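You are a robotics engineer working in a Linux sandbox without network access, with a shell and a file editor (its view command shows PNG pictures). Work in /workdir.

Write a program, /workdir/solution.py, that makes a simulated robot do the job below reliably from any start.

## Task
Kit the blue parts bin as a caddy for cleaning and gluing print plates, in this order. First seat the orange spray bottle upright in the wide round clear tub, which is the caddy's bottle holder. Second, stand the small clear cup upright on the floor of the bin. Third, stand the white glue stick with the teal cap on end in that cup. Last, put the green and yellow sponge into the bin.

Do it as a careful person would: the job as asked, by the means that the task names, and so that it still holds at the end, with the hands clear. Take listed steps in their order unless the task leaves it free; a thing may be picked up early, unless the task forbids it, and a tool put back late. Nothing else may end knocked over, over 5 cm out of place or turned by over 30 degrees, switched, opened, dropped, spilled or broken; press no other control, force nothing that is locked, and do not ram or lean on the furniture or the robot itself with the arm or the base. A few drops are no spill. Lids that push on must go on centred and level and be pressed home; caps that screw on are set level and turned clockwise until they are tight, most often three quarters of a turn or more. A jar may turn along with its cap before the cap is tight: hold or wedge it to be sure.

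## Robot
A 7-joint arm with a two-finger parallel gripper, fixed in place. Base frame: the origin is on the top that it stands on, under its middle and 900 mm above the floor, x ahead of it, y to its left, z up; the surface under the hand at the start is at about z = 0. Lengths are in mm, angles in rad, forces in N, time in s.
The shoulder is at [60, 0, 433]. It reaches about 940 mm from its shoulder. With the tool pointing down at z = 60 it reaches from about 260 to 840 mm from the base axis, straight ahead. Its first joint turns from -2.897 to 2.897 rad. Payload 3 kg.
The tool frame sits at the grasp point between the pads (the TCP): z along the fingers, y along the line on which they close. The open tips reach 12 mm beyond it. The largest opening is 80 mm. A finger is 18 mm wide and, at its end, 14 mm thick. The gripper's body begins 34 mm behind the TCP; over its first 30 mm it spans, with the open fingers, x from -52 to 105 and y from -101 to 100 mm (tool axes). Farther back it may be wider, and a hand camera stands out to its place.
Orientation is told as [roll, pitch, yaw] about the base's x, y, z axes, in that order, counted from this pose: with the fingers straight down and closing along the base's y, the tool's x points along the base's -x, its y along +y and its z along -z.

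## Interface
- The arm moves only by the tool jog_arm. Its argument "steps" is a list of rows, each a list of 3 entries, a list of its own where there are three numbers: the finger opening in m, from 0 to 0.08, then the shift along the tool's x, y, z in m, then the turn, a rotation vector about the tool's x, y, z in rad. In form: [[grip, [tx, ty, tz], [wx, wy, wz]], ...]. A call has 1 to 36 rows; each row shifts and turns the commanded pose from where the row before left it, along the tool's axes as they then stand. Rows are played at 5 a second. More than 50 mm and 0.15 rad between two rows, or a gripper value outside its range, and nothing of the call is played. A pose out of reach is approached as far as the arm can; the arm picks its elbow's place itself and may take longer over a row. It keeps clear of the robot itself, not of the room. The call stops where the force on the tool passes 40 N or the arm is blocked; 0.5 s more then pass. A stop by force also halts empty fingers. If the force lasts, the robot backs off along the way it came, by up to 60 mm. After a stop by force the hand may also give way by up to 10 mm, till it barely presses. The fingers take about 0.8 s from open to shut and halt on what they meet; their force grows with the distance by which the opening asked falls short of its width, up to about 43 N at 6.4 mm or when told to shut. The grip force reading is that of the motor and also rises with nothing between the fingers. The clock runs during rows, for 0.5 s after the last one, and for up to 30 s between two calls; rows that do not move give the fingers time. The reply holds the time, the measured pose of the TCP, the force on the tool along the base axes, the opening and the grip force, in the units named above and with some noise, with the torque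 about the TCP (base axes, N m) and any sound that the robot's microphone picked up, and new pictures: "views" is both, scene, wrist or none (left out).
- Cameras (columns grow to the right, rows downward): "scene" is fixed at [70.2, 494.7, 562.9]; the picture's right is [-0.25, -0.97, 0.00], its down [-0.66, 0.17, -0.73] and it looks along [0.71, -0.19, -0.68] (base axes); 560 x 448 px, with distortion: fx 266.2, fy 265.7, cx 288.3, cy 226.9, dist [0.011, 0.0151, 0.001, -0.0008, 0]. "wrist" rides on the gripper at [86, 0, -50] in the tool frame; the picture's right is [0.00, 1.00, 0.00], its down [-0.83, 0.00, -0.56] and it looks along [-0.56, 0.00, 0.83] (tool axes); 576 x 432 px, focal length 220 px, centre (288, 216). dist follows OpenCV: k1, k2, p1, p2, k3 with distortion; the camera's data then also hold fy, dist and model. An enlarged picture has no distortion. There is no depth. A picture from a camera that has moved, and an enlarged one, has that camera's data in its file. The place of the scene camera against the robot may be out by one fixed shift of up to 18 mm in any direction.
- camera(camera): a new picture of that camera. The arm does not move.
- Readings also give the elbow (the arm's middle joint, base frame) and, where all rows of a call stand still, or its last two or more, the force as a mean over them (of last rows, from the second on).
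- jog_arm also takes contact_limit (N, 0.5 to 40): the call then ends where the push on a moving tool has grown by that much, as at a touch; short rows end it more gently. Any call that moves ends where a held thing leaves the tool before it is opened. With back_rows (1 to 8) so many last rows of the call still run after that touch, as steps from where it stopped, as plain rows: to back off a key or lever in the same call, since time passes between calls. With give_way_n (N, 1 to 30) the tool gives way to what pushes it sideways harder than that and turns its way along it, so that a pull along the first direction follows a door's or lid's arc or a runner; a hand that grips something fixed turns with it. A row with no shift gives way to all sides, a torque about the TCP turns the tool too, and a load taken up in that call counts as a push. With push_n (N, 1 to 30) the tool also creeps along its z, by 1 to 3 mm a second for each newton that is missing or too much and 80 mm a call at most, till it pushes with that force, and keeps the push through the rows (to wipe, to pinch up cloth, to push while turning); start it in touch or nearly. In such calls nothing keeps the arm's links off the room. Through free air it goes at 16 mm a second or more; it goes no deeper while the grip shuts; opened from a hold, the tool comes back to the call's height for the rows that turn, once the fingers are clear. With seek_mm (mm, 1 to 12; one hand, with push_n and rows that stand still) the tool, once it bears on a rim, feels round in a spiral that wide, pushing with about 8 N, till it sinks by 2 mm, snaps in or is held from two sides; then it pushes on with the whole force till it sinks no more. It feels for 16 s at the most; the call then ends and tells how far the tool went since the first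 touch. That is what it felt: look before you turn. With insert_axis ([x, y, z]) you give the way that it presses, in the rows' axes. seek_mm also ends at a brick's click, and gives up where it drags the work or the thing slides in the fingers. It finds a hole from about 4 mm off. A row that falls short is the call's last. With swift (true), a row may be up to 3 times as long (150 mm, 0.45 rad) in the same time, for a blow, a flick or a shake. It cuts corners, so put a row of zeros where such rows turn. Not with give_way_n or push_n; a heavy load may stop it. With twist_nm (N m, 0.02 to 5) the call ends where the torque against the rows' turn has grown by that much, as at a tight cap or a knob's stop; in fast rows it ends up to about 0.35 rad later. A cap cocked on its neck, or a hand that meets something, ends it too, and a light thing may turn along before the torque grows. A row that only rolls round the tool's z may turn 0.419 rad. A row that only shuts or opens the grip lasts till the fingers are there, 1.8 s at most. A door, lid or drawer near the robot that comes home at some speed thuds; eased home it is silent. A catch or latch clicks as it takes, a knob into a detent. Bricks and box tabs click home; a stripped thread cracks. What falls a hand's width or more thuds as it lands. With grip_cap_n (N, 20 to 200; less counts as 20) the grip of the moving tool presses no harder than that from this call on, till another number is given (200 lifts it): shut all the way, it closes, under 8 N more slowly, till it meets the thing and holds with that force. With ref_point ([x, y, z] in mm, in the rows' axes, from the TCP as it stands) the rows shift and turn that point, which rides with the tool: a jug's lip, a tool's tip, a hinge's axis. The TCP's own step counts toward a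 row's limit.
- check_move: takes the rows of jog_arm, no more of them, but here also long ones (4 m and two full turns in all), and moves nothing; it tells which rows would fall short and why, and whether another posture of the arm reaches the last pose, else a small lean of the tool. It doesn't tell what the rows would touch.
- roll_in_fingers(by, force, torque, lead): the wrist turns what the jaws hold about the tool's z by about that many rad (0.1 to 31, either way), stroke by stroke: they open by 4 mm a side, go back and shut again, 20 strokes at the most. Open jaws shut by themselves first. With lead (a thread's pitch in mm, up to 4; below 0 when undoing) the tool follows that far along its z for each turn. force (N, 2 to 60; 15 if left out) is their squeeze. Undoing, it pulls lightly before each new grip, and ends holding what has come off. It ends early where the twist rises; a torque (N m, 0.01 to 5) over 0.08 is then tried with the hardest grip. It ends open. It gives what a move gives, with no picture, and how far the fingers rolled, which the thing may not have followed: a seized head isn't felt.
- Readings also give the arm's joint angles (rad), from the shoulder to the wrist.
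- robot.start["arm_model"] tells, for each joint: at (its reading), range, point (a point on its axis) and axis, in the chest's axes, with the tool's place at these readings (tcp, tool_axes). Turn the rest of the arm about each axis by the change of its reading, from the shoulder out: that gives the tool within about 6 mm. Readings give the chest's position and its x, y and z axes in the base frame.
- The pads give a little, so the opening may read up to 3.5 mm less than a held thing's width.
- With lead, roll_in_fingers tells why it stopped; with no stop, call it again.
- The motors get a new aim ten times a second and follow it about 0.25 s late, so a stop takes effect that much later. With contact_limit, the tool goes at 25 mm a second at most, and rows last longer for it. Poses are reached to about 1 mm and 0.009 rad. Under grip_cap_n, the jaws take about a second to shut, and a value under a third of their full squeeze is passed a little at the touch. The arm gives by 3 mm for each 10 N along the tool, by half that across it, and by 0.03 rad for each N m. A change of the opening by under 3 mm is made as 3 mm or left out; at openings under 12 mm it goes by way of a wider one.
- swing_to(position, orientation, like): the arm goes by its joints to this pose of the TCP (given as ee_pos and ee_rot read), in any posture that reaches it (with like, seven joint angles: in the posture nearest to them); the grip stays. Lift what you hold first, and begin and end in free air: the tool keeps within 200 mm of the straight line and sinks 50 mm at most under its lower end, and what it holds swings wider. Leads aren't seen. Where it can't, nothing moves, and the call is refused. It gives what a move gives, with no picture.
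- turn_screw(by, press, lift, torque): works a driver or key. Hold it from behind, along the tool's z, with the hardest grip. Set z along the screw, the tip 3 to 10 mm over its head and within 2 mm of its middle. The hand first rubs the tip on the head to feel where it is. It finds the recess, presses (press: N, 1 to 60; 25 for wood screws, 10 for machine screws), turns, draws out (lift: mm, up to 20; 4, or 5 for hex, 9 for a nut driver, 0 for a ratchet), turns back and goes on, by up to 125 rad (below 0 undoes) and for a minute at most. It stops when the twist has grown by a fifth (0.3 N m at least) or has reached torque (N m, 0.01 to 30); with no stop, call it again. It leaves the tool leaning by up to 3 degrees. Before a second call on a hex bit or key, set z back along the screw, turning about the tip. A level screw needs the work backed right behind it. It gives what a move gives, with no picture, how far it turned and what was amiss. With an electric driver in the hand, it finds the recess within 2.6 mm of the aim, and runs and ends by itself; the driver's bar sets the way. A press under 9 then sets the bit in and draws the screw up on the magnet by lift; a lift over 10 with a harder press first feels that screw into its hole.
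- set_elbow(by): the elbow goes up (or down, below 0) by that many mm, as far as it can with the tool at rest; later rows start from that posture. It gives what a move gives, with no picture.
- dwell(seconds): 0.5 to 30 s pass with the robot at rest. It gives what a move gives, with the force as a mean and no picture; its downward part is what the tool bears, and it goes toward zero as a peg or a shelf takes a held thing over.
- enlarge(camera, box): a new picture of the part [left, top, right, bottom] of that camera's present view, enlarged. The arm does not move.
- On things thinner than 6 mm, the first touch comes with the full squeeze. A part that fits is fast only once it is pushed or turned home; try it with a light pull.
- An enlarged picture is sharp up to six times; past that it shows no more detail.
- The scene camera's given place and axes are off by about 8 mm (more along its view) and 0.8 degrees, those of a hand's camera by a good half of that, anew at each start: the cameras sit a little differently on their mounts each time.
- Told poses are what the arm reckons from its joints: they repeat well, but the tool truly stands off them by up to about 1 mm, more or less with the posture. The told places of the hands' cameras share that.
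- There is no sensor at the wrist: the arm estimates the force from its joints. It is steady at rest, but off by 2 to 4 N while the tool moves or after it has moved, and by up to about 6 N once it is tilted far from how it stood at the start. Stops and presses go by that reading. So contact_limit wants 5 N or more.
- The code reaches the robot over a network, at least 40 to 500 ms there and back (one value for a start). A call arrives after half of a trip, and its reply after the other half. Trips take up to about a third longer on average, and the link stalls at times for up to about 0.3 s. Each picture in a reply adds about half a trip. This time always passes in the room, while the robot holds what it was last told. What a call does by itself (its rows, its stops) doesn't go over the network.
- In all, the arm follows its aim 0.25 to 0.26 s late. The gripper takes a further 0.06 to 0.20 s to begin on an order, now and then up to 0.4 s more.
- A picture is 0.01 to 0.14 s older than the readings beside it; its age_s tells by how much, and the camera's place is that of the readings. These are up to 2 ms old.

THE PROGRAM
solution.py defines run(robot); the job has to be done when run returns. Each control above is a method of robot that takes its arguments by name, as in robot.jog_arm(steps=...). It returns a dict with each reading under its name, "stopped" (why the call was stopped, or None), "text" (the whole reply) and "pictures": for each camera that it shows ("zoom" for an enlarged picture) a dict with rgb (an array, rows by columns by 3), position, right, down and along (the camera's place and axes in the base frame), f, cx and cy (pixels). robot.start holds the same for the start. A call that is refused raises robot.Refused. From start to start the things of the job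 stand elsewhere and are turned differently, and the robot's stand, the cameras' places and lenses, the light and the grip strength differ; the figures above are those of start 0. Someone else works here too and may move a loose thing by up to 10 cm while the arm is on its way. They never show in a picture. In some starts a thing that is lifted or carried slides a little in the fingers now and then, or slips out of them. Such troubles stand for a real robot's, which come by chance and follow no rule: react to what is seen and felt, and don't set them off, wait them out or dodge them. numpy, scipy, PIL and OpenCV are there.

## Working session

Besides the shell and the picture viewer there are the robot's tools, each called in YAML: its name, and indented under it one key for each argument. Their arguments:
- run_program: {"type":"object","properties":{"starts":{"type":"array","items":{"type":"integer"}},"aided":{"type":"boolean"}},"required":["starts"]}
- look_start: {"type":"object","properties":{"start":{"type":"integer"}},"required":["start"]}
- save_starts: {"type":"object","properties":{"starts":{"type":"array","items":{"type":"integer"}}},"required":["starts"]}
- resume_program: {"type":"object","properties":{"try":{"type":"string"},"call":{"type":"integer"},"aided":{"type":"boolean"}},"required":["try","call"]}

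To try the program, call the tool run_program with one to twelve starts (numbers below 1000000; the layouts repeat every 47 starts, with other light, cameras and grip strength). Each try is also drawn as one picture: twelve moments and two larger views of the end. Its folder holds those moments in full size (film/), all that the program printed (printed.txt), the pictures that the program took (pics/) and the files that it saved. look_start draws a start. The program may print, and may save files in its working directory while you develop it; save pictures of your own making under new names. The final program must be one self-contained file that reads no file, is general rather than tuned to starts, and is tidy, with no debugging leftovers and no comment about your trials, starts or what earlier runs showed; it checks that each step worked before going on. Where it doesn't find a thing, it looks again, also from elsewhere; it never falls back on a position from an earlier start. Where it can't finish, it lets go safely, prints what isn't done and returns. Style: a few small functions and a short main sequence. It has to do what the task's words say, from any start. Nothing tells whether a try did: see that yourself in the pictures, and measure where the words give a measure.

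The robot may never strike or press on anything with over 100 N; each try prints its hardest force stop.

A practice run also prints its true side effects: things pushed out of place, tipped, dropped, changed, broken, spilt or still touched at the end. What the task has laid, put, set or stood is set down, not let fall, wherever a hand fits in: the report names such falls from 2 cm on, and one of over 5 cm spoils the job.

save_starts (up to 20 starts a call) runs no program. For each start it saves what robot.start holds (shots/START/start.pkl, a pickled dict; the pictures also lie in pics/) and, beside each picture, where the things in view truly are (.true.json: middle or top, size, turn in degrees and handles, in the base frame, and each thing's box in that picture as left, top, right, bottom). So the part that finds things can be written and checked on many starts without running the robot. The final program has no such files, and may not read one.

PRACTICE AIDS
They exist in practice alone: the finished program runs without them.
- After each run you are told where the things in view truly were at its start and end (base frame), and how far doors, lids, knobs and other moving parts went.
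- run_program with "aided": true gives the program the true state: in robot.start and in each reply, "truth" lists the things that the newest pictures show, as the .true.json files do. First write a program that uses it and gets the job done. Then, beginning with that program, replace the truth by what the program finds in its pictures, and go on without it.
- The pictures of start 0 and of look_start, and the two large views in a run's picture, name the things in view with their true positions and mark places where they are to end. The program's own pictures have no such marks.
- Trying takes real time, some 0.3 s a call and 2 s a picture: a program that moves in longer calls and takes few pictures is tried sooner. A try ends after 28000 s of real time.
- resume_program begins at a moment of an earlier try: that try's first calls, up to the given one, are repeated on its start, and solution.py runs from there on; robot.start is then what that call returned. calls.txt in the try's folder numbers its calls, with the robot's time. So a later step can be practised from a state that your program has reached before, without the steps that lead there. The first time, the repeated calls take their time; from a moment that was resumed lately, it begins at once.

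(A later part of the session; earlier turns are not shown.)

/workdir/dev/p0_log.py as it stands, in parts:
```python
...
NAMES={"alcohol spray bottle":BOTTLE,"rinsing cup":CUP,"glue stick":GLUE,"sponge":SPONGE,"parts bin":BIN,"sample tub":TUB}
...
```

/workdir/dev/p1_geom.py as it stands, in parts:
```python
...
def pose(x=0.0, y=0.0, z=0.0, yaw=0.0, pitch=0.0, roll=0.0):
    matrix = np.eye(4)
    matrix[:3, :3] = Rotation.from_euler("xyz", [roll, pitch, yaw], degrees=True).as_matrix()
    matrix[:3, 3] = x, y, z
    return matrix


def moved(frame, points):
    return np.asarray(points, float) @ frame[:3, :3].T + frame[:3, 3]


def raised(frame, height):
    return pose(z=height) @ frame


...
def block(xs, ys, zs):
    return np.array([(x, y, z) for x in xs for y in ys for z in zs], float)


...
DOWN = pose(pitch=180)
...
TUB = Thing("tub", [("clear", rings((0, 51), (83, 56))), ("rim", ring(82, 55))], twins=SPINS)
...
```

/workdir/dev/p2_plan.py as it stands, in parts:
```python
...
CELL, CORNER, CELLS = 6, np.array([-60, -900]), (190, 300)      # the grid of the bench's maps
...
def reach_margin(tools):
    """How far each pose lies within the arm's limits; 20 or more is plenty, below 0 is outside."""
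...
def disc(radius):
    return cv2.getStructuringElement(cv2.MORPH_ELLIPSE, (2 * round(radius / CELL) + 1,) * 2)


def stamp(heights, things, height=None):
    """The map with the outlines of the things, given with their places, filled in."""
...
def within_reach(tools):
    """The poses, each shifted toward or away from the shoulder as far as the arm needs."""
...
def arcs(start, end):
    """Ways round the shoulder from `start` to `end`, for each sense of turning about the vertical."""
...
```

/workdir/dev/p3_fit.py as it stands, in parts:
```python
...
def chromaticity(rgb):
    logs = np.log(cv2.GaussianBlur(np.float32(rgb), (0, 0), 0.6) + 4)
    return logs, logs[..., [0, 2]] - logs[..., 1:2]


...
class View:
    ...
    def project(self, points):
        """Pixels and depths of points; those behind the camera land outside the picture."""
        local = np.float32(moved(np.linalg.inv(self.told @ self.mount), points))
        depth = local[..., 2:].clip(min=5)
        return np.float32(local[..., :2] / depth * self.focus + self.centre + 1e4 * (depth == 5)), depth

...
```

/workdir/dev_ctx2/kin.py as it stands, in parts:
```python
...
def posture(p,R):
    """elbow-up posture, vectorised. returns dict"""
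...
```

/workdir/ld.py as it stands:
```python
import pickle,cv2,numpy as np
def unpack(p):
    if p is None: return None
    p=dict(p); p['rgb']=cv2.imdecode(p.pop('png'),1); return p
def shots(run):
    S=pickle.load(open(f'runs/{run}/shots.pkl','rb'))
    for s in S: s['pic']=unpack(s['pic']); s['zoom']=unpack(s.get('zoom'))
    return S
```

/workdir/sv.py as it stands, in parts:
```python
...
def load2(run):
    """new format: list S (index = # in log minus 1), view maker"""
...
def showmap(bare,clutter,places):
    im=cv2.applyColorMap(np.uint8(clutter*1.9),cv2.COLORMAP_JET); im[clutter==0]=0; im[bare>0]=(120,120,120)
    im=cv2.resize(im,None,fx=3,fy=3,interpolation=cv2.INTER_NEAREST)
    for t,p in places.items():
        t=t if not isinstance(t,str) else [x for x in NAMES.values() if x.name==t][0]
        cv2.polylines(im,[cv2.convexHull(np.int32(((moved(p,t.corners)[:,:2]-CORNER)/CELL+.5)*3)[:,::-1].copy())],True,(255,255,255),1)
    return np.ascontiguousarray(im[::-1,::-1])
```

```bash
cd /workdir && cat dev/p4_job.py; cat sv.py; cat lg.sh
```

```text
# ---------------------------------------------------------------- where things are to go

EASY_RADIUS = 808   # from the shoulder's axis; farther out the hand cannot stand upright in the bin


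def radius(place):
    return np.hypot(*(place[:2, 3] - SHOULDER[:2]))


def bearing(point):
    return np.degrees(np.arctan2(point[1] - SHOULDER[1], point[0] - SHOULDER[0]))


def within(frame, place):
    return (np.linalg.inv(frame) @ place)[:3, 3]


def over_bin(places, point):
    return (abs(within(places[BIN], pose(*point))[:2]) < (74, 116)).all()


def bin_is_far(places):
    return radius(places[BIN] @ pose(y=45)) > EASY_RADIUS


def near_side(places):
    """The sign of the bin's x on the side that faces the robot."""
    return np.sign(within(places[BIN], pose(*SHOULDER))[0])


def tub_in_front(places):
    return within(places[BIN], places[TUB])[1] < 0


def tub_shove(places):
    """How the tub has to slide so that the free end of the bin is within reach."""
    y = within(places[BIN], places[TUB])[1]
    return places[BIN][:3, 1] * (30 - y if bin_is_far(places) and y < 20 else 0)


def bottle_goals(places):
    """Across the bin if the hand is to work behind the bottle; else with the nozzle to the back."""
    seat = pose(*tub_shove(places)) @ places[BIN] @ pose(*within(places[BIN], places[TUB])) @ pose(z=FLOOR)
    if bin_is_far(places):
        return np.array([seat @ pose(yaw=yaw) for yaw in (60, 75, 90, 105)])
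    return np.array([seat @ pose(yaw=yaw * near_side(places)) @ pose(y=-5, yaw=flip)
                     for yaw in (15, 30) for flip in (0, 180)])


def cup_goals(places):
    """The corner of the bin's free end on the robot's side, which leaves room for the sponge."""
    return places[BIN] @ pose(31 * near_side(places), 69 if tub_in_front(places) else -73, FLOOR) @ SPINS


def glue_goals(places):
    return pose(*places[CUP][:2, 3], 2 * FLOOR) @ SPINS


def sponge_goals(places):
    """On end beside the cup, wherever it stays clear of the walls and of what is in the bin."""
    points = np.unique(skirts(places, but=SPONGE)[:, :2].round(1), axis=0)

    def gap(spot):
        hull = cv2.convexHull(np.float32(moved(spot, SPONGE.corners)[:, :2]))
        near = points[np.hypot(*(points - spot[:2, 3]).T) < 60]
        return min((-cv2.pointPolygonTest(hull, tuple(point), True) for point in near), default=60)

    spots = np.array([places[BIN] @ pose(-x * near_side(places), y, FLOOR) @ spin @ SPONGE.rests[0]
                      for x in range(20, 45, 4) for spin in SPINS
                      for y in (range(27, 80, 8) if tub_in_front(places) else range(-82, -30, 8))])
    gaps = np.array([gap(spot) for spot in spots])
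    return spots[gaps >= min(5, gaps.max() - 2)]


def stands_in(thing, holder, leeway):
    """A test of whether the thing is upright on the holder's floor, near enough to its axis."""
    def test(places):
        x, y, z = within(places[holder], places[thing])
        return np.hypot(x, y) < leeway and z < 15 and places[thing][2, 2] > 0.96
    return test


def in_bin(thing, places):
    return over_bin(places, thing.middle(places[thing]))


@dataclass
class Step:
    """One part of the job; `slack` is how far short of the floor the thing may be let go."""
    words: str
    thing: Thing
    goals: object
    slack: int
    done: object


STEPS = [
    Step("seat the spray bottle in the tub", BOTTLE, bottle_goals, 0, stands_in(BOTTLE, TUB, 25)),
    Step("stand the cup in the bin", CUP, cup_goals, 18,
         lambda places: in_bin(CUP, places) and stands_in(CUP, BIN, 110)(places)),
    Step("stand the glue stick in the cup", GLUE, glue_goals, 10, stands_in(GLUE, CUP, 24)),
    Step("put the sponge into the bin", SPONGE, sponge_goals, 17, lambda places: in_bin(SPONGE, places))]


# ---------------------------------------------------------------- choosing grasps

@dataclass
class Plan:
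    """One pick and place: the grip, its grasp, the twin that it takes, and the goal for that twin."""
    grip: Grip
    grasp: np.ndarray
    twin: np.ndarray
    goal: np.ndarray = None
    final: bool = True


def both(a, b):
    """Merit of two poses that are both needed: mostly that of the worse."""
    return np.minimum(a, b) + 0.1 * np.maximum(a, b) * (np.minimum(a, b) > 0)


def pair(starts, start_merits, ends, end_merits):
    """Which start and which end are good, and ask for little turning of the hand between them."""
    turn = abs(posture(starts)[2][:, 2:] - posture(ends)[2][:, 2])
    merits = both(start_merits[:, None], end_merits) * (1 - 0.04 * turn)
    return np.unravel_index(merits.argmax(), merits.shape)


def make_plan(step, eyes):
    """Straight to a goal if one grasp serves both ends well, else by way of a free spot on the bench."""
    thing, room = step.thing, Room(eyes.places, eyes.clutter, step.thing)
    starts, goals = eyes.places[thing] @ thing.twins, step.goals(eyes.places)
    options = [(grip, grasp) for grip in thing.grips for grasp in grip.grasps]
    here = np.array([room.rate(starts @ grasp, grip.opening) for grip, grasp in options])
    there = np.array([room.rate(raised(goals @ grasp, step.slack), grip.parting) for grip, grasp in options])
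    take, leave = here.max(1), there.max(1)
    direct = both(take, leave)
    best, merit, final = direct.argmax(), direct.max(), True
    merits = there[best]
    log("plan", thing.name, "take", take.max().round(1), "leave", leave.max().round(1), "direct", take[best].round(1), leave[best].round(1), best)
    spots = eyes.free_spots(thing) if merit <= 0.6 * leave.max() else []
    if spots:
        rests = np.array([pose(*spot) @ spin @ thing.rests[0] for spot in spots for spin in SPINS])
        between = np.array([room.rate(rests @ grasp, grip.opening) for grip, grasp in options])
        staged = both(both(between, take[:, None]), both(between, leave[:, None]).max(0))
        log("  staged", staged.max().round(1), staged.max(1).argmax(), take[staged.max(1).argmax()].round(1))
        if staged.max() > 1.3 * merit:
            best, merit, final = staged.max(1).argmax(), staged.max(), False
            goals, merits = rests, staged[best]
    if merit <= 0:
        raise Stuck(f"the hand has no way to take the {thing.name} to its place")
    grip, grasp = options[best]
    twin, goal = pair(starts @ grasp, here[best], goals @ grasp, merits)
    return Plan(grip, grasp, thing.twins[twin], goals[goal], final)


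# ---------------------------------------------------------------- the job

def stand_off(tool):
    """Where the hand comes from and leaves to: straight above, or back along fingers that lean far."""
    return tool @ pose(z=-45) if tool[2, 2] > -0.85 else raised(tool, 45)


def let_go(arm, opening):
    arm.fingers(opening)
    arm.move(stand_off(arm.tool), 8)


def pick(arm, eyes, thing, plan):
    """Close on the thing, looking again on the way down; False if it has moved or was missed."""
    def grasp():
        return eyes.places[thing] @ plan.twin @ plan.grasp

    arm.opening = plan.grip.opening
    if not (arm.travel(raised(stand_off(grasp()), 50)) and eyes.confirm(thing)
            and arm.move(stand_off(grasp())) and eyes.confirm(thing) and arm.move(stand_off(grasp()))):
        return False
    if arm.move(grasp(), 10, contact_limit=9):
        arm.fingers(0, plan.grip.force)
        log("GRIP", thing.name, arm.reading["width"])
        if arm.holds(plan.grip):
            return True
    let_go(arm, plan.grip.opening)
    return False


def lift(arm, eyes, thing, grip):
    """Lift the gripped thing off the bench; False if it slides far in the fingers or out of them."""
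    before, _ = eyes.sag(thing, eyes.places[thing])
    if not (arm.move(raised(arm.tool, CARRY_GAP), 8) and arm.holds(grip)):
        return False
    after, score = eyes.sag(thing, raised(eyes.places[thing], CARRY_GAP))
    return after - before < 10 or score < Eyes.SURE


def set_down(arm, room, thing, plan, goal, slack=0):
    """Carry the thing to the goal and lower it till it touches, or as far as the hand has room."""
    tool = goal @ plan.grasp
    heights = np.arange(-3, slack + 1.0)
    gaps = clearance(np.array([raised(tool, height) for height in heights]), plan.grip.parting, room.points)
    short = heights[np.argmax(gaps >= min(1.5, gaps.max()))]
    log("set down", thing.name, fmt(tool), "short by", short, "room", gaps[[0, -1]].round(1))
    load = moved(np.linalg.inv(plan.grasp), cloud(thing.corners))
    if not (arm.carry(tool, load, room.relief) and arm.move(raised(tool, CARRY_GAP), 14)):
        return False
    arm.move(raised(tool, short), 5, contact_limit=8)
    return arm.holds(plan.grip)


def shove_tub(arm, eyes, shove):
    """Slide the tub along the bin's floor with the bottle that is held in it."""
    start = raised(arm.tool, 5)
    arm.follow([start, pose(*(shove + 9 * unit(shove))) @ start, pose(*shove) @ start], 5)
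    arm.move(raised(arm.tool, -8), 4, contact_limit=8)
    eyes.places[TUB] = pose(*shove) @ eyes.places[TUB]


def deliver(arm, eyes, step, plan):
    """Take the gripped thing to the plan's goal, or else back to where it came from, and let go."""
    thing, room = step.thing, Room(eyes.places, eyes.clutter, step.thing)
    origin = eyes.places[thing] @ plan.twin
    shove = tub_shove(eyes.places) * (thing is BOTTLE and plan.final)
    if not lift(arm, eyes, thing, plan.grip):
        log("SLID", thing.name)
        arm.move(origin @ plan.grasp, 5, contact_limit=8)
        left = origin
    elif set_down(arm, room, thing, plan, pose(*-shove) @ plan.goal, step.slack * plan.final):
        if shove.any():
            shove_tub(arm, eyes, shove)
        left = plan.goal
    elif arm.holds(plan.grip) and set_down(arm, room, thing, plan, origin):
        log("PUT BACK", thing.name)
        left = origin
    else:
        log("LOST", thing.name)
        left = arm.tool @ np.linalg.inv(plan.grasp)
        left = raised(left, -moved(left, thing.corners)[:, 2].min())
        if arm.holds(plan.grip):
            arm.move(left @ plan.grasp, 5, contact_limit=8)
    let_go(arm, plan.grip.parting)
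    eyes.places[thing] = left @ np.linalg.inv(plan.twin)


def carry_out(arm, eyes, step):
    thing = step.thing
    if thing not in eyes.places:
        eyes.find(thing)
    for _ in range(9):
        plan = make_plan(step, eyes)
        log("  grasp", fmt(plan.grasp), "goal in bin", fmt(np.linalg.inv(eyes.places[BIN]) @ plan.goal), plan.final)
        if pick(arm, eyes, thing, plan):
            deliver(arm, eyes, step, plan)
        eyes.find(thing, around=thing.middle(eyes.places[thing]))
        if step.done(eyes.places):
            return
    raise Stuck(f"the {thing.name} did not get to its place")


def draw_bin_nearer(arm, eyes):
    """Slide a far bin a little toward the robot by its side wall."""
    grip, room = BIN.grips[0], Room(eyes.places, eyes.clutter, BIN)
    grasp = grip.grasps[room.rate(eyes.places[BIN] @ np.array(grip.grasps), grip.opening).argmax()]
    if pick(arm, eyes, BIN, Plan(grip, grasp, pose())):
        slide = pose(*(eyes.places[BIN][:3, :3] @ [8 * near_side(eyes.places), -41, 0]))
        arm.move(slide @ arm.tool, 4)
        let_go(arm, grip.parting)
        for thing in (BIN, TUB):
            eyes.places[thing] = slide @ eyes.places[thing]
    eyes.find(TUB, around=eyes.places[BIN][:3, 3])


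def run(robot):
    robot = Spy(robot)
    arm = Arm(robot)
    eyes = Eyes(arm)
    try:
        eyes.survey()
        eyes.find(TUB, around=eyes.places[BIN][:3, 3])
        if bin_is_far(eyes.places):
            draw_bin_nearer(arm, eyes)
        for step in STEPS:
            carry_out(arm, eyes, step)
        for t, p in eyes.places.items(): log("END", t.name, fmt(np.linalg.inv(eyes.places[BIN]) @ p))
    except Stuck as why:
        print("Not done:", why)
    finally:
        pickle.dump(SHOTS, open("shots.pkl", "wb"))
# offline harness
from ld import *; from mont import mont
import glob,time,sys,os
exec(''.join(open(f'dev/{n}.py').read() for n in ('p1_geom','p0_log','p2_plan','p3_fit','p3_see','p4_job')))
def log(*a): 
    if os.environ.get('V'): print(*a)
def load(run,n=6):
    S=shots(run); cast=colour_cast(S[0]['pic']); f=f'runs/{run}/mount.npy'
    for s in S:
        for k in ('pic','zoom'):
            if s[k]: s[k]['fingers']=moved(s['tool'],finger_points(s['width']))
    for s in S: s['T']={NAMES[k]:true_pose(t) for k,t in s['truth'].items()}
    M=np.load(f); return S,lambda p:View(p,p['fingers'],cast,M)
def load2(run):
    """new format: list S (index = # in log minus 1), view maker"""
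    S=pickle.load(open(f'runs/{run}/shots.pkl','rb')); M=[s['data'][0] for s in S if s['tag']=='mount']; M=M[0] if M else pose()
    cast=colour_cast(dict(rgb=cv2.imread(sorted(glob.glob(f'runs/{run}/pics/000_wrist.png'))[0])[...,::-1])) if glob.glob(f'runs/{run}/pics/000_wrist.png') else None
    for s in S:
        if 'pic' in s:
            r=np.degrees(s['ee'][1]); s['tool']=pose(*s['ee'][0],r[2],r[1],r[0])@DOWN; s['T']={NAMES[k]:true_pose(t) for k,t in s['truth'].items()}
    if cast is None: cast=colour_cast(unpack(S[0]['pic']))
    def V(i,mount=None):
        s=S[i]; p=unpack(s['pic']); v=View(p,moved(s['tool'],finger_points(s['width'])),cast,M if mount is None else mount); v.bgr=np.ascontiguousarray(p['rgb'][...,::-1]); return v
    return S,V
def draw(pic,view,thing,place,k=1,im=None,col=(0,255,255)):
    if im is None: im=cv2.resize(pic['rgb'][...,::-1] if pic else view.bgr,None,fx=k,fy=k,interpolation=cv2.INTER_CUBIC)
    for c,corners in thing.parts:
        px=(view.project(moved(place,corners))[0]+.5)*k-.5
        if c: cv2.polylines(im,[cv2.convexHull(np.int32(px*16))],True,col,1,cv2.LINE_AA,4)
    return im
def err(place,true):
    d=place[:3,3]-true[:3,3]; yaw=np.degrees(np.arctan2(*(place[:3,:3]@true[:3,:3].T)[1::-1,0])); return np.r_[d,yaw]
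RUNS=[d[5:] for d in sorted(glob.glob('runs/011*'))]
PAL={"wood":(60,110,140),"orange":(0,128,255),"blue":(255,0,0),"white":(255,255,255),"teal":(200,200,0),"green":(0,130,0),"yellow":(0,255,255),"scarlet":(0,0,255),"bright green":(0,255,0)}
def paint(v): return np.uint8(sum(v.maps[k][...,None]*np.array(c) for k,c in PAL.items() if k in v.maps).clip(0,255)*(0.5+0.5*v.maps['shown'][...,None]))
def showmap(bare,clutter,places):
    im=cv2.applyColorMap(np.uint8(clutter*1.9),cv2.COLORMAP_JET); im[clutter==0]=0; im[bare>0]=(120,120,120)
    im=cv2.resize(im,None,fx=3,fy=3,interpolation=cv2.INTER_NEAREST)
    for t,p in places.items():
        t=t if not isinstance(t,str) else [x for x in NAMES.values() if x.name==t][0]
        cv2.polylines(im,[cv2.convexHull(np.int32(((moved(p,t.corners)[:,:2]-CORNER)/CELL+.5)*3)[:,::-1].copy())],True,(255,255,255),1)
    return np.ascontiguousarray(im[::-1,::-1])
#!/bin/bash
# lg.sh run [width]: short log
grep -v -E "^   (jog|travel|elbow)|^      search|^  grasp" runs/$1/log.txt | sed -E 's/ rpy\[[^]]*\]//; s/(see .* [0-9.-]+) \[[^]]*\]/\1/; s/, /,/g' | cut -c1-${2:-130}; echo "-- stops"; grep -n -E "STOP|heard" runs/$1/log.txt | sed -E 's/ q=\[[^]]*\]//; s/ r=\[[^]]*\]//' | cut -c1-200
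```

```bash
cd /workdir && ./lg.sh 012_start22 150 | tail -80; ls runs/012_start22 runs/012_start22/film
```

```text
see #33 study tub 0.49 err [0.8,-0.2,0.0]
plan glue stick take 29.5 leave 8.8 direct 29.4 8.8 0
see #34 confirm glue stick 0.68 err [-1.1,-0.6,0.0]
see #35 confirm glue stick 0.79 err [-0.9,-0.6,0.0]
GRIP glue stick 24.4
see #36 sag glue stick 0.83 err [0.1,-0.6,-2.0] 2.0
see #37 sag glue stick 0.85 err [-0.9,-0.6,-3.5] 15.5
SLID glue stick
see #40 study glue stick 0.72 err [0.0,0.5,-0.0]
plan glue stick take 29.5 leave 8.8 direct 29.4 8.8 0
see #41 confirm glue stick 0.86 err [0.5,-0.2,-0.0]
see #42 confirm glue stick 0.89 err [0.2,-0.2,-0.0]
GRIP glue stick 25.1
see #43 sag glue stick 0.77 err [0.2,-0.2,-2.0] 2.0
see #44 sag glue stick 0.82 err [0.2,-0.2,-1.5] 0.5
set down glue stick [698.9,314.6,95.0] short by -2.0 room [1.  6.4]
   carry heights [26,26,26,26,26,26,26,26,26,26,26,26,26,56,106,136,156,156,156,156,156,156,151,151,151,151]
see #47 study bin 0.49 err [0.2,0.6,0.0] yaw 0.1
see #47 study spray bottle 0.39 err [1.0,-1.4,-0.0] yaw 1.3
see #47 study cup 0.52 err [-0.1,-0.7,0.0]
see #47 study glue stick 0.56 err [0.6,0.2,-0.0]
see #47 study tub 0.48 err [1.0,-0.4,0.0]
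plan sponge take 0.6 leave 9.6 direct 0.5 -1.0 0
   spots [[-283.0,-47.0],[-245.0,-111.0],[-317.0,-115.0]]
  staged 4.0 7 0.1
see #48 confirm sponge 0.69 err [1.6,0.0,0.5] yaw 179.8
see #49 confirm sponge 0.45 err [0.2,-1.2,0.5] yaw 179.8
GRIP sponge 22.8
see #50 sag sponge 0.31 err [0.2,-0.2,0.5] yaw -169.1 -1.0
see #51 sag sponge 0.14 err [0.2,0.8,-3.0] yaw -171.9 9.5
set down sponge [367.8,396.8,78.0] short by -3.0 room [99. 99.]
   carry heights [146,146,146,146,145,145,144,144,143,142,141,140,122,118,108,107,106,104,107,123,127,127,147,147,147,147,147,147,146,144,131,130,117,
LOST sponge
see #54 study sponge 0.00 err [-83.4,97.0,8.6] yaw -67.0
see #54 near by sponge 0.26 err [5.2,1.0,-16.0] yaw 70.7
see #63 study sponge 0.31 err [1.4,4.4,-16.0] yaw 64.6
plan sponge take 0.6 leave 9.6 direct -1.0 -1.0 0
   spots [[-283.0,-47.0],[-245.0,-111.0],[-317.0,-115.0]]
  staged 3.6 5 0.1
see #64 confirm sponge 0.24 err [10.1,21.9,-16.0] yaw 59.4
see #67 study sponge 0.30 err [1.6,4.3,-16.0] yaw 64.9
plan sponge take 0.6 leave 9.6 direct -1.0 -1.0 0
   spots [[-283.0,-47.0],[-245.0,-111.0],[-317.0,-115.0]]
  staged 3.6 5 0.1
see #68 confirm sponge 0.04 err [-1.4,3.8,-16.0] yaw 65.9
see #71 study sponge 0.32 err [2.1,3.6,-16.0] yaw 66.8
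plan sponge take 0.6 leave 9.6 direct -1.0 -1.0 0
   spots [[-283.0,-47.0],[-245.0,-111.0],[-317.0,-115.0]]
  staged 3.7 5 0.1
see #72 confirm sponge 0.16 err [22.0,18.3,-16.0] yaw 71.3
see #75 study sponge 0.31 err [1.5,4.1,-16.0] yaw 65.2
plan sponge take 0.6 leave 9.6 direct -1.0 -1.0 0
   spots [[-283.0,-47.0],[-245.0,-111.0],[-317.0,-115.0]]
  staged 3.7 5 0.1
see #76 confirm sponge 0.04 err [-1.1,5.0,-16.0] yaw 63.1
see #79 study sponge 0.32 err [2.0,3.7,-16.0] yaw 67.0
plan sponge take 0.6 leave 9.6 direct -1.0 -1.0 0
   spots [[-283.0,-47.0],[-245.0,-111.0],[-317.0,-115.0]]
  staged 3.7 5 0.1
see #80 confirm sponge 0.19 err [21.7,15.4,-16.0] yaw 64.8
see #83 study sponge 0.32 err [1.6,4.0,-16.0] yaw 66.1
plan sponge take 0.6 leave 9.6 direct -1.0 -1.0 0
   spots [[-283.0,-47.0],[-245.0,-111.0],[-317.0,-115.0]]
  staged 3.7 5 0.1
see #84 confirm sponge 0.03 err [-2.6,4.7,-16.0] yaw 64.4
see #87 study sponge 0.30 err [1.6,4.1,-16.0] yaw 65.2
plan sponge take 0.6 leave 9.6 direct -1.0 -1.0 0
   spots [[-283.0,-47.0],[-245.0,-111.0],[-317.0,-115.0]]
  staged 3.7 5 0.1
see #88 confirm sponge 0.04 err [-1.5,4.6,-16.0] yaw 65.6
see #91 study sponge 0.31 err [2.1,3.4,-16.0] yaw 66.9
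plan sponge take 0.6 leave 9.6 direct -1.0 -1.0 0
   spots [[-283.0,-47.0],[-245.0,-111.0],[-317.0,-115.0]]
  staged 3.7 5 0.1
see #92 confirm sponge 0.21 err [24.1,13.8,-16.0] yaw 59.4
see #95 study sponge 0.31 err [1.6,4.2,-16.0] yaw 65.6
-- stops
71:   jog 6 {'contact_limit': 8} t=150.6 p=[633.0, 209.7, 208.0] F=[0.2, -0.5, -3.6] w=24.1 ff=40.1 STOP stopped in row 6: the force on the tool changed by as much as was asked; the commanded pose now
162:   jog 6 {'contact_limit': 8} t=299.5 p=[270.9, 330.1, 99.4] F=[-1.1, -1.1, 1.4] w=23.8 ff=21.1 STOP stopped in row 5: the force on the tool changed by as much as was asked; the commanded pose now
239:   jog 36 {} t=432.6 p=[373.9, 280.0, 182.2] F=[-2.7, -1.8, 2.3] w=4.3 ff=0.0 STOP stopped in row 8: the held thing left the tool; the commanded pose is now the measured one TEXT out of reach, app
runs/012_start22:
calls.txt
film
film.png
log.txt
pics
printed.txt
shots.pkl
solution.py

runs/012_start22/film:
00_0s.png
01_28s.png
02_62s.png
03_134s.png
04_174s.png
05_226s.png
06_285s.png
07_354s.png
08_446s.png
09_627s.png
10_774s.png
11_943s.png
```

```bash
cd /workdir && sed -n 222,245p runs/012_start22/log.txt | cut -c1-420; cat > t12.py <<'E'
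from sv import *
S,V=load2('012_start22')
ims=[]
for i in (47,48,49,50,51,52,53,60,61,62):
    v=V(i); im=cv2.resize(v.bgr,(480,360)); cv2.putText(im,str(i+1),(5,20),0,.7,(0,0,255),2); ims.append(im)
ims+=[np.zeros_like(ims[0])]*2
cv2.imwrite('m.png',np.vstack([np.hstack(ims[k:k+4]) for k in (0,4,8)]))
print(S[62]['truth']['sponge'])
E
python3 t12.py
```

```text
   elbow t=407.2 p=[354.6, 205.6, 280.1] r=[-0.005, -0.518, -2.735] F=[-0.7, -0.5, 0.6] w=79.9 ff=0.2 q=[0.69, -0.01, -0.12, 2.48, 0.09, 1.19, -3.03] TEXT out of reach, approached as far as the arm can: row 1
   jog 6 {} t=409.1 p=[353.4, 204.7, 118.1] r=[0.005, -0.529, -2.742] F=[-1.1, -1.9, 1.5] w=79.9 ff=0.1 q=[0.74, 0.42, -0.14, 2.45, 0.21, 0.81, -3.14]
see #48 confirm sponge 0.69 [328.6, 194.0, 16.5] rpy[0.0, 0.0, 23.5] err [1.6, 0.0, 0.5] yaw 179.8
   jog 3 {} t=410.6 p=[356.5, 206.1, 68.9] r=[-0.003, -0.525, -2.735] F=[-1.7, 1.7, 0.9] w=79.9 ff=0.0 q=[0.73, 0.57, -0.12, 2.4, 0.26, 0.72, -3.18]
see #49 confirm sponge 0.45 [327.2, 192.8, 16.5] rpy[0.0, 0.0, 23.5] err [0.2, -1.2, 0.5] yaw 179.8
   jog 1 {} t=411.7 p=[353.9, 204.4, 68.6] r=[0.002, -0.52, -2.73] F=[-1.5, 1.5, 0.6] w=79.9 ff=0.1 q=[0.73, 0.56, -0.12, 2.41, 0.25, 0.7, -3.18]
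   jog 5 {'contact_limit': 9} t=414.2 p=[355.3, 204.9, 24.1] r=[0.0, -0.525, -2.728] F=[-3.2, 1.3, 2.9] w=79.9 ff=0.1 q=[0.71, 0.71, -0.1, 2.34, 0.29, 0.64, -3.21]
   jog 1 {'grip_cap_n': 20} t=417.8 p=[355.4, 205.7, 24.3] r=[0.002, -0.523, -2.73] F=[-3.5, -0.7, 3.2] w=25.7 ff=14.2 q=[0.71, 0.7, -0.1, 2.34, 0.28, 0.64, -3.2]
   jog 2 {} t=418.9 p=[355.6, 205.6, 24.6] r=[0.002, -0.525, -2.73] F=[-3.2, -1.4, 2.9] w=22.8 ff=17.1 q=[0.71, 0.7, -0.1, 2.34, 0.28, 0.64, -3.2]
GRIP sponge 22.8
see #50 sag sponge 0.31 [327.2, 192.8, 17.5] rpy[0.0, 0.0, 23.5] err [0.2, -0.2, 0.5] yaw -169.1 -1.0
   jog 4 {} t=420.7 p=[355.0, 204.6, 49.1] r=[0.002, -0.525, -2.73] F=[-2.2, -0.8, -1.8] w=22.1 ff=17.7 q=[0.72, 0.63, -0.11, 2.38, 0.26, 0.67, -3.19]
see #51 sag sponge 0.14 [327.2, 192.8, 33.0] rpy[0.0, 0.0, 23.5] err [0.2, 0.8, -3.0] yaw -171.9 9.5
set down sponge [367.8, 396.8, 78.0] rpy[-180.0, -60.0, -105.0] short by -3.0 room [99. 99.]
   carry heights [146, 146, 146, 146, 145, 145, 144, 144, 143, 142, 141, 140, 122, 118, 108, 107, 106, 104, 107, 123, 127, 127, 147, 147, 147, 147, 147, 147, 146, 144, 131, 130, 117, 117, 117, 117, 117, 116, 115, 105, 104, 103, 92, 65, 54, 35, 27, 27, 27, 26, 26, 26, 26, 26, 26, 26, 26, 26, 26, 26, 26, 26, 26, 26, 26, 26, 26, 26, 26, 26, 26, 26, 26, 26, 26, 26, 26, 26, 26, 26, 26, 26, 26]
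   jog 36 {} t=429.0 p=[368.7, 260.5, 186.4] r=[0.0, -0.03, -1.465] F=[-1.5, -1.2, 0.8] w=21.4 ff=18.0 q=[-0.37, 0.26, 0.96, 2.66, -0.64, 0.41, -3.65]
   elbow t=430.0 p=[368.7, 260.6, 186.4] r=[0.0, -0.032, -1.466] F=[-1.5, -0.8, 0.9] w=21.4 ff=17.5 q=[-0.37, 0.26, 0.96, 2.66, -0.64, 0.41, -3.64] TEXT out of reach, approached as far as the arm can: row 1
   jog 36 {} t=432.6 p=[373.9, 280.0, 182.2] r=[0.009, 0.125, -1.059] F=[-2.7, -1.8, 2.3] w=4.3 ff=0.0 q=[-0.93, 1.36, 1.39, 2.54, -1.54, 1.18, -3.65] STOP stopped in row 8: the held thing left the tool; the commanded pose is now the measured one TEXT out of reach, approached as far as the arm can: row 7 (row 7: joint 7 at its end (1 is at the shoulder); short by 3.0 mm and 0.087 rad) | heard: thud
   elbow t=433.6 p=[373.9, 280.0, 182.1] r=[0.009, 0.125, -1.059] F=[-2.9, -1.7, 2.0] w=0.0 ff=30.8 q=[-0.93, 1.35, 1.39, 2.54, -1.54, 1.18, -3.65] TEXT out of reach, approached as far as the arm can: row 1
LOST sponge
   jog 1 {'grip_cap_n': 200} t=435.1 p=[373.9, 280.0, 182.0] r=[0.009, 0.125, -1.059] F=[-2.9, -1.7, 2.1] w=79.9 ff=0.3 q=[-0.93, 1.35, 1.39, 2.54, -1.54, 1.18, -3.65]
   jog 2 {} t=436.1 p=[373.9, 280.0, 182.0] r=[0.009, 0.125, -1.059] F=[-3.1, -1.9, 2.2] w=79.9 ff=0.0 q=[-0.93, 1.35, 1.39, 2.54, -1.54, 1.18, -3.65]
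   jog 6 {} t=438.7 p=[373.0, 280.8, 226.9] r=[0.011, 0.121, -1.067] F=[-0.5, -0.9, -2.2] w=79.9 ff=0.0 q=[-0.97, 1.69, 1.56, 2.56, -1.6, 1.55, -3.64]
   jog 30 {} t=446.1 p=[421.0, 279.2, 299.2] r=[-0.002, 0.0, -2.709] F=[-2.0, 0.3, 0.2] w=79.9 ff=0.0 q=[-0.92, 1.2, 1.69, 2.41, -1.24, 1.37, -2.09]
{'name': 'sponge', 'centre': [468.0, 166.0, 32.0], 'corners': [[477.0, 111.0, 31.0], [513.0, 197.0, 25.0], [459.0, 220.0, 34.0], [423.0, 134.0, 40.0]], 'top_z': 65.0}
```

View /workdir/m.png

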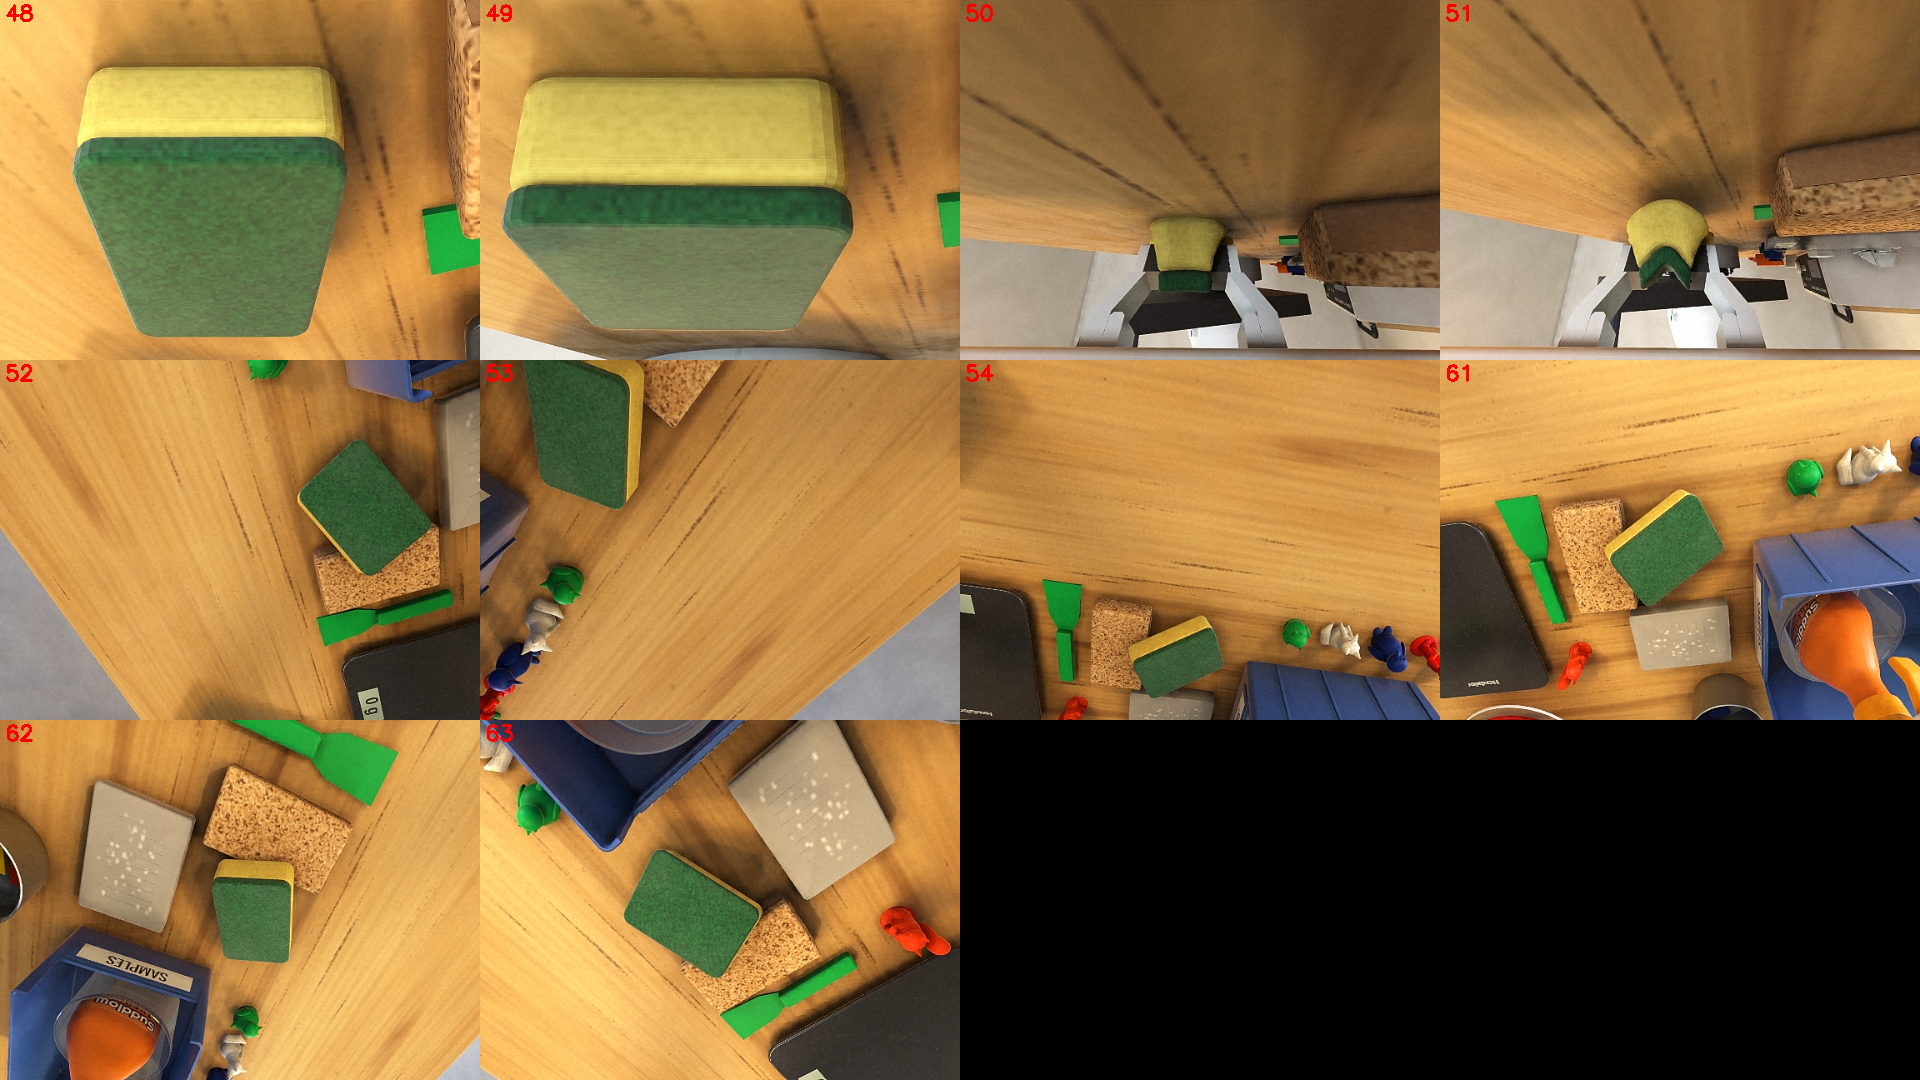

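```bash
cd /workdir && cat > t13.py <<'E'
from sv import *
np.set_printoptions(suppress=True,linewidth=200,precision=2)
r=np.degrees([0.002,-0.525,-2.73]); start=pose(355,204.6,49.1,r[2],r[1],r[0])@DOWN
end=pose(367.8,396.8,78,-105,-60,-180)
print(posture(np.array([start,end]))[2])
for tools in arcs(start,end):
    tools=within_reach(raised(tools,130))
    j=posture(tools)[2]
    print(len(tools)); print(np.c_[j,np.unwrap(np.r_[-3.19,j[:,2]])[1:],reach_margin(tools)][::max(1,len(tools)//14)])
E
python3 t13.py; cat dev/kin.py | head -60
```

```text
[[ 0.14  0.66 -3.1 ]
 [-0.25  1.71 -0.18]]
56
[[ 0.1   0.94 -3.06 -3.06 48.01]
 [ 0.12  0.9  -3.03 -3.03 47.31]
 [ 0.17  0.82 -2.97 -2.97 45.84]
 [ 0.23  0.69 -2.86 -2.86 44.05]
 [ 0.26  0.52 -2.66 -2.66 43.33]
 [ 0.1   0.34 -2.25 -2.25 48.13]
 [-0.41  0.31 -1.52 -1.52 38.69]
 [-0.68  0.5  -0.95 -0.95 30.62]
 [-0.66  0.78 -0.66 -0.66 31.14]
 [-0.56  1.06 -0.49 -0.49 34.11]
 [-0.46  1.33 -0.38 -0.38 37.23]
 [-0.37  1.56 -0.31 -0.31 39.88]
 [-0.3   1.72 -0.25 -0.25 41.87]
 [-0.26  1.82 -0.22 -0.22 43.05]]
146
[[  0.1    0.94  -3.06  -3.06  48.02]
 [  0.16   0.9   -3.    -3.    46.15]
 [  0.32   0.8   -2.85  -2.85  41.31]
 [  0.57   0.6   -2.58  -2.58  33.91]
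 [  0.78   0.33  -2.06  -2.06  27.45]
 [  0.28   0.18  -0.78  -0.78  42.72]
 [  0.05   0.41   0.29   0.29  49.37]
 [  0.45   0.51   0.85   0.85  37.44]
 [  1.21   0.32   1.11   1.11  14.59]
 [ -0.01  -0.52  -3.14   3.14  -1.39]
 [  1.53  -0.67  -3.48   2.8  -13.42]
 [ -1.01   1.03  -0.57   5.71  20.67]
 [ -0.62   1.43  -0.44   5.84  32.46]
 [ -0.39   1.7   -0.31   5.97  39.35]
 [ -0.27   1.83  -0.23   6.06  42.87]]
82
[[  0.1    0.94  -3.06  -3.06  48.06]
 [  0.07   0.92  -3.08  -3.08  48.82]
 [  0.01   0.87  -3.13  -3.13  47.45]
 [ -0.07   0.78  -3.21  -3.21  38.85]
 [ -0.16   0.66  -3.35  -3.35  24.7 ]
 [ -0.22   0.49  -3.59  -3.59   0.85]
 [ -0.09   0.33   2.24  -4.04 -21.45]
 [  0.35   0.31   1.51  -4.78  40.41]
 [  0.57   0.5    0.93  -5.36  33.98]
 [  0.51   0.77   0.6   -5.68  35.57]
 [  0.38   1.05   0.39  -5.9   39.54]
 [  0.24   1.31   0.23  -6.06  43.88]
 [  0.1    1.53   0.09  -6.19  48.1 ]
 [ -0.03   1.68  -0.03  -6.31  49.98]
 [ -0.14   1.78  -0.13  -6.41  46.67]
 [ -0.22   1.82  -0.19  -6.47  44.36]
 [ -0.25   1.84  -0.21  -6.5   43.36]]
import numpy as np
SHOULDER=np.array([60.,0,433]); UPPER,FORE=np.hypot(316,82.5),np.hypot(384,82.5)
def unit(v): return v/np.linalg.norm(v,axis=-1,keepdims=True)
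def dot(a,b): return (a*b).sum(-1)
def posture(p,R):
    """elbow-up posture, vectorised. returns dict"""
    z=R[...,2]; base=p-207*z-SHOULDER
    u=unit(np.cross(z,np.cross(base*[1,1,0],z))+1e-9)
    u=unit(np.cross(np.cross([0,0,1.],base),z))*-1
    u=np.cross(unit(np.cross([0,0,1.],base)),z); u=-unit(u)
    for _ in range(8):
        w=base-88*u; d=np.linalg.norm(w,axis=-1)
        n=unit(np.cross([0,0,1.],w)); e=w/d[...,None]; up=np.cross(e,n)
        b=np.arccos(np.clip((d*d+FORE**2-UPPER**2)/(2*d*FORE),-1,1))
        fa=b+np.arctan2(82.5,384)
        f=e*np.cos(fa)[...,None]-up*np.sin(fa)[...,None]
        t=unit(f-z*dot(f,z)[...,None]); u=t*np.where(dot(t,u)<0,-1,1)[...,None]
    elbow=w-FORE*(e*np.cos(b)[...,None]-up*np.sin(b)[...,None])
    side=np.cross(u,z)
    q6=np.arctan2(dot(f,u),dot(f,z)); q6=np.pi/2*0+q6
    q7=np.arctan2(dot(u,R[...,1]),-dot(u,R[...,0]))
    q5=np.arctan2(dot(np.cross(n,side),f),dot(n,side))
    return dict(d=d,wrist=w+SHOULDER,elbow=elbow+SHOULDER,side=side,q5=q5,q6=q6,q7=q7,f=f)
```

```bash
cd /workdir && sed -i 's/raised(tools,130)/raised(tools,0)/' t13.py && python3 t13.py | head -18; grep -n "grasp \[" runs/012_start22/log.txt | tail -12 | head -4
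```

```text
[[ 0.14  0.66 -3.1 ]
 [-0.25  1.71 -0.18]]
56
[[  0.14   0.66  -3.1   -3.1   46.83]
 [  0.18   0.62  -3.09  -3.09  45.72]
 [  0.26   0.54  -3.07  -3.07  43.07]
 [  0.41   0.4   -3.03  -3.03  38.7 ]
 [  0.61   0.24  -2.96  -2.96  32.84]
 [  0.24   0.15  -2.2   -2.2   43.71]
 [  2.77  -0.35   1.74  -4.54 -31.97]
 [ -1.12   0.34  -0.54  -6.82  17.4 ]
 [ -0.88   0.6   -0.42  -6.7   24.46]
 [ -0.66   0.88  -0.35  -6.63  31.12]
 [ -0.5    1.16  -0.29  -6.58  36.05]
 [ -0.38   1.4   -0.25  -6.53  39.51]
 [ -0.31   1.58  -0.21  -6.49  41.83]
 [ -0.26   1.68  -0.19  -6.47  43.13]]
146
107:  grasp [0.0, 34.5, 76.0] rpy[180.0, 0.0, 180.0] goal in bin [-31.0, 69.0, 4.0] rpy[0.0, 0.0, -120.0] True
147:  grasp [0.0, 0.0, 87.0] rpy[180.0, 0.0, 180.0] goal in bin [-28.3, 66.1, 8.0] rpy[0.0, 0.0, 44.8] True
177:  grasp [0.0, 0.0, 87.0] rpy[180.0, 0.0, 180.0] goal in bin [-28.3, 66.1, 8.0] rpy[0.0, 0.0, -135.2] True
218:  grasp [30.0, 0.0, 7.0] rpy[180.0, 30.0, 0.0] goal in bin [-317.4, -115.1, 48.0] rpy[-60.1, -90.0, 0.0] False
```

```bash
cd /workdir && cat > t11.py <<'E'
from sv import *
ims=[]
for run in sys.argv[1:]:
    S,V=load2(run)
    m=[s for s in S if s['tag']=='maps'][0]['data']
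    im=showmap(*m); ims.append(im[:,:600])
cv2.imwrite('m.png',cv2.resize(np.hstack(ims),None,fx=1.5,fy=1.5))
E
python3 t11.py 012_start22 012_start14
```

```text
(no output)
```

View /workdir/m.png

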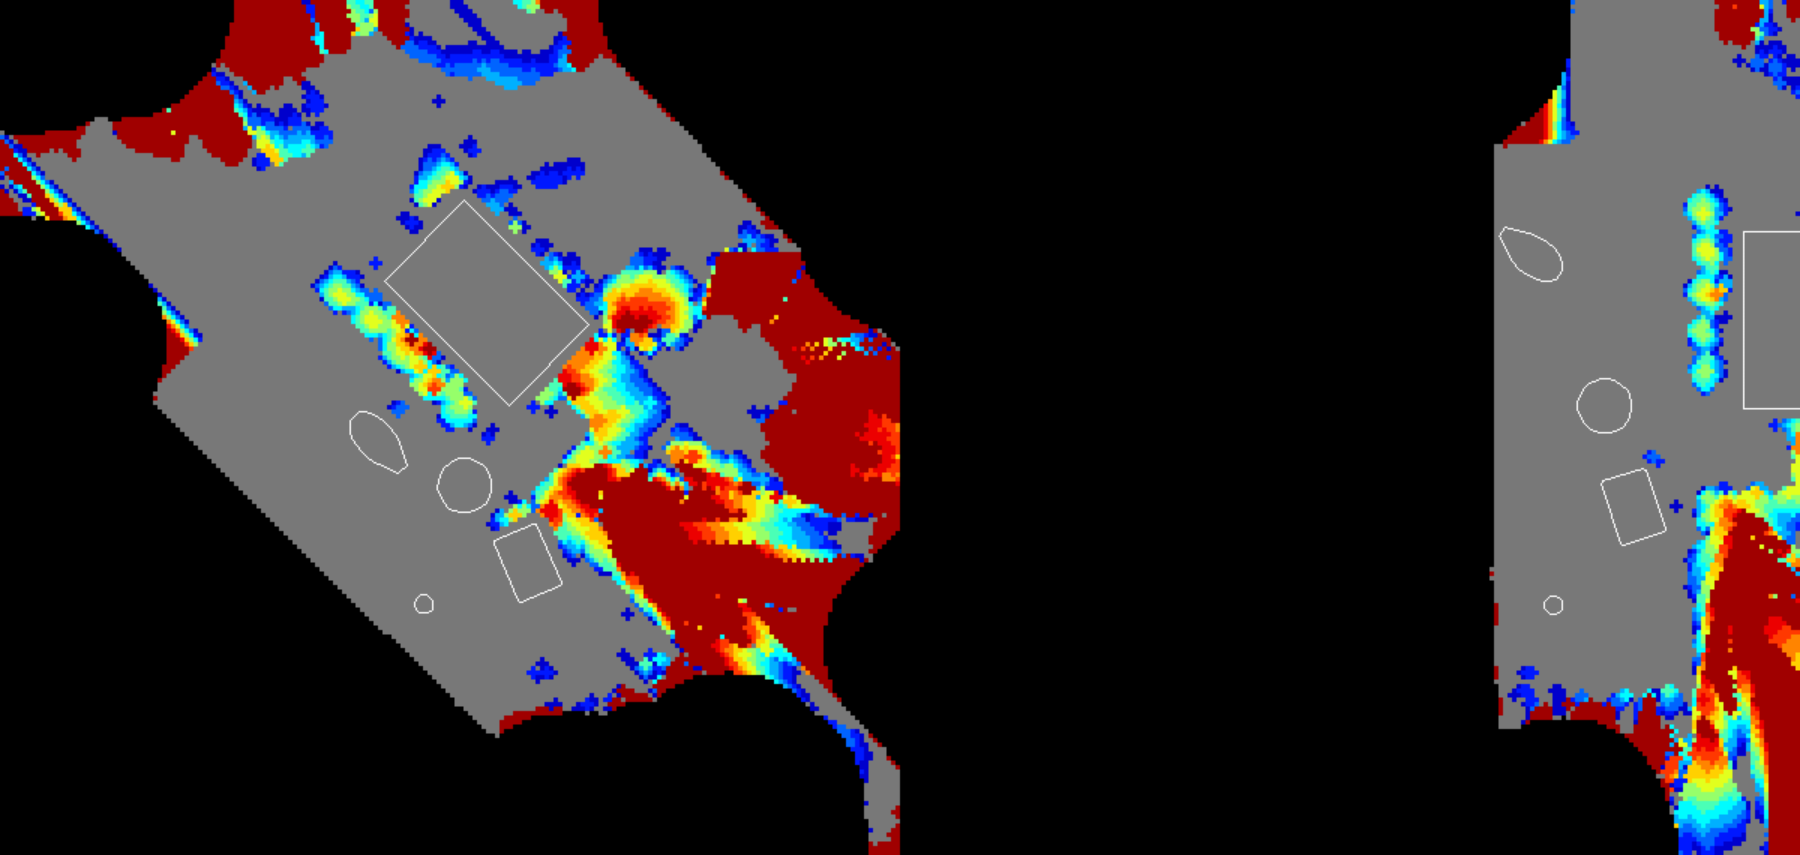

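```bash
cd /workdir && cat > t14.py <<'E'
from sv import *
def carve2(views, places, T=0.35, floor=30):
    grid = block(*(corner + CELL * np.arange(count) for corner, count in zip(CORNER, CELLS)), (0,)).reshape(*CELLS,3)
    levels = np.arange(0, 130, 10)
    free = np.zeros((len(levels), *CELLS), bool)
    low, high = np.full((2,len(levels), *CELLS, 3), 9, np.float32); high*=-1
    for view in views:
        speckle = cv2.cornerMinEigenVal(view.maps["red"].copy(), 7)
        bare = view.maps["bare"] * view.maps["shown"] * (speckle < 0.019 ** 2)
        shown = view.maps["shown"].copy()
        for thing, place in places.items():
            cv2.fillConvexPoly(shown, cv2.convexHull(np.int32(view.project(moved(place, thing.corners))[0])), 0)
        logs, chroma = chromaticity(cv2.blur(view.bgr[...,::-1]+np.float32(12),(3,3)))
        col=np.dstack([chroma, 0.3*logs[...,1]])
        for k, level in enumerate(levels):
            pixels, depth = view.project(grid + (0, 0, level))
            free[k] |= (cv2.remap(bare, pixels, None, cv2.INTER_LINEAR) > 0.99) & (depth[..., 0] < 620)
            ok=(cv2.remap(shown, pixels, None, cv2.INTER_LINEAR) > 0.99) & (depth[..., 0] < 620)
            c=cv2.remap(col, pixels, None, cv2.INTER_LINEAR)
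            low[k][ok]=np.minimum(low[k][ok],c[ok]); high[k][ok]=np.maximum(high[k][ok],c[ok])
    loose = [(thing, place) for thing, place in places.items() if thing is not TUB]
    known = cv2.dilate(stamp(np.zeros(CELLS, np.float32), loose, 1), disc(12)) > 0
    solid=(~free).cumprod(0)*(((high-low).max(-1)<T)|(levels<floor)[:,None,None])
    heights = cv2.morphologyEx(np.float32((solid*(levels+10)[:,None,None]).max(0) * ~known), cv2.MORPH_OPEN, disc(6))
    bench = cv2.morphologyEx(np.uint8(free[0]), cv2.MORPH_CLOSE, disc(130))
    return bench & (heights == 0), heights * bench
rows=[]
for run in sys.argv[1:]:
    S,V=load2(run)
    m=[s for s in S if s['tag']=='maps'][0]['data']
    P={[x for x in NAMES.values() if x.name==k][0]:v for k,v in m[2].items()}
    views=[V(i) for i in range(9)]
    ims=[showmap(*m)[:,:600]]+[showmap(*carve2(views,P,T),P)[:,:600] for T in (0.5,0.3)]
    if run.endswith('14'): ims=[showmap(*m)[:,300:]]+[showmap(*carve2(views,P,T),P)[:,300:] for T in (0.5,0.3)]
    rows.append(np.hstack(ims))
cv2.imwrite('m.png',np.vstack(rows))
E
python3 t14.py 012_start22 012_start14
```

```text
(no output)
```

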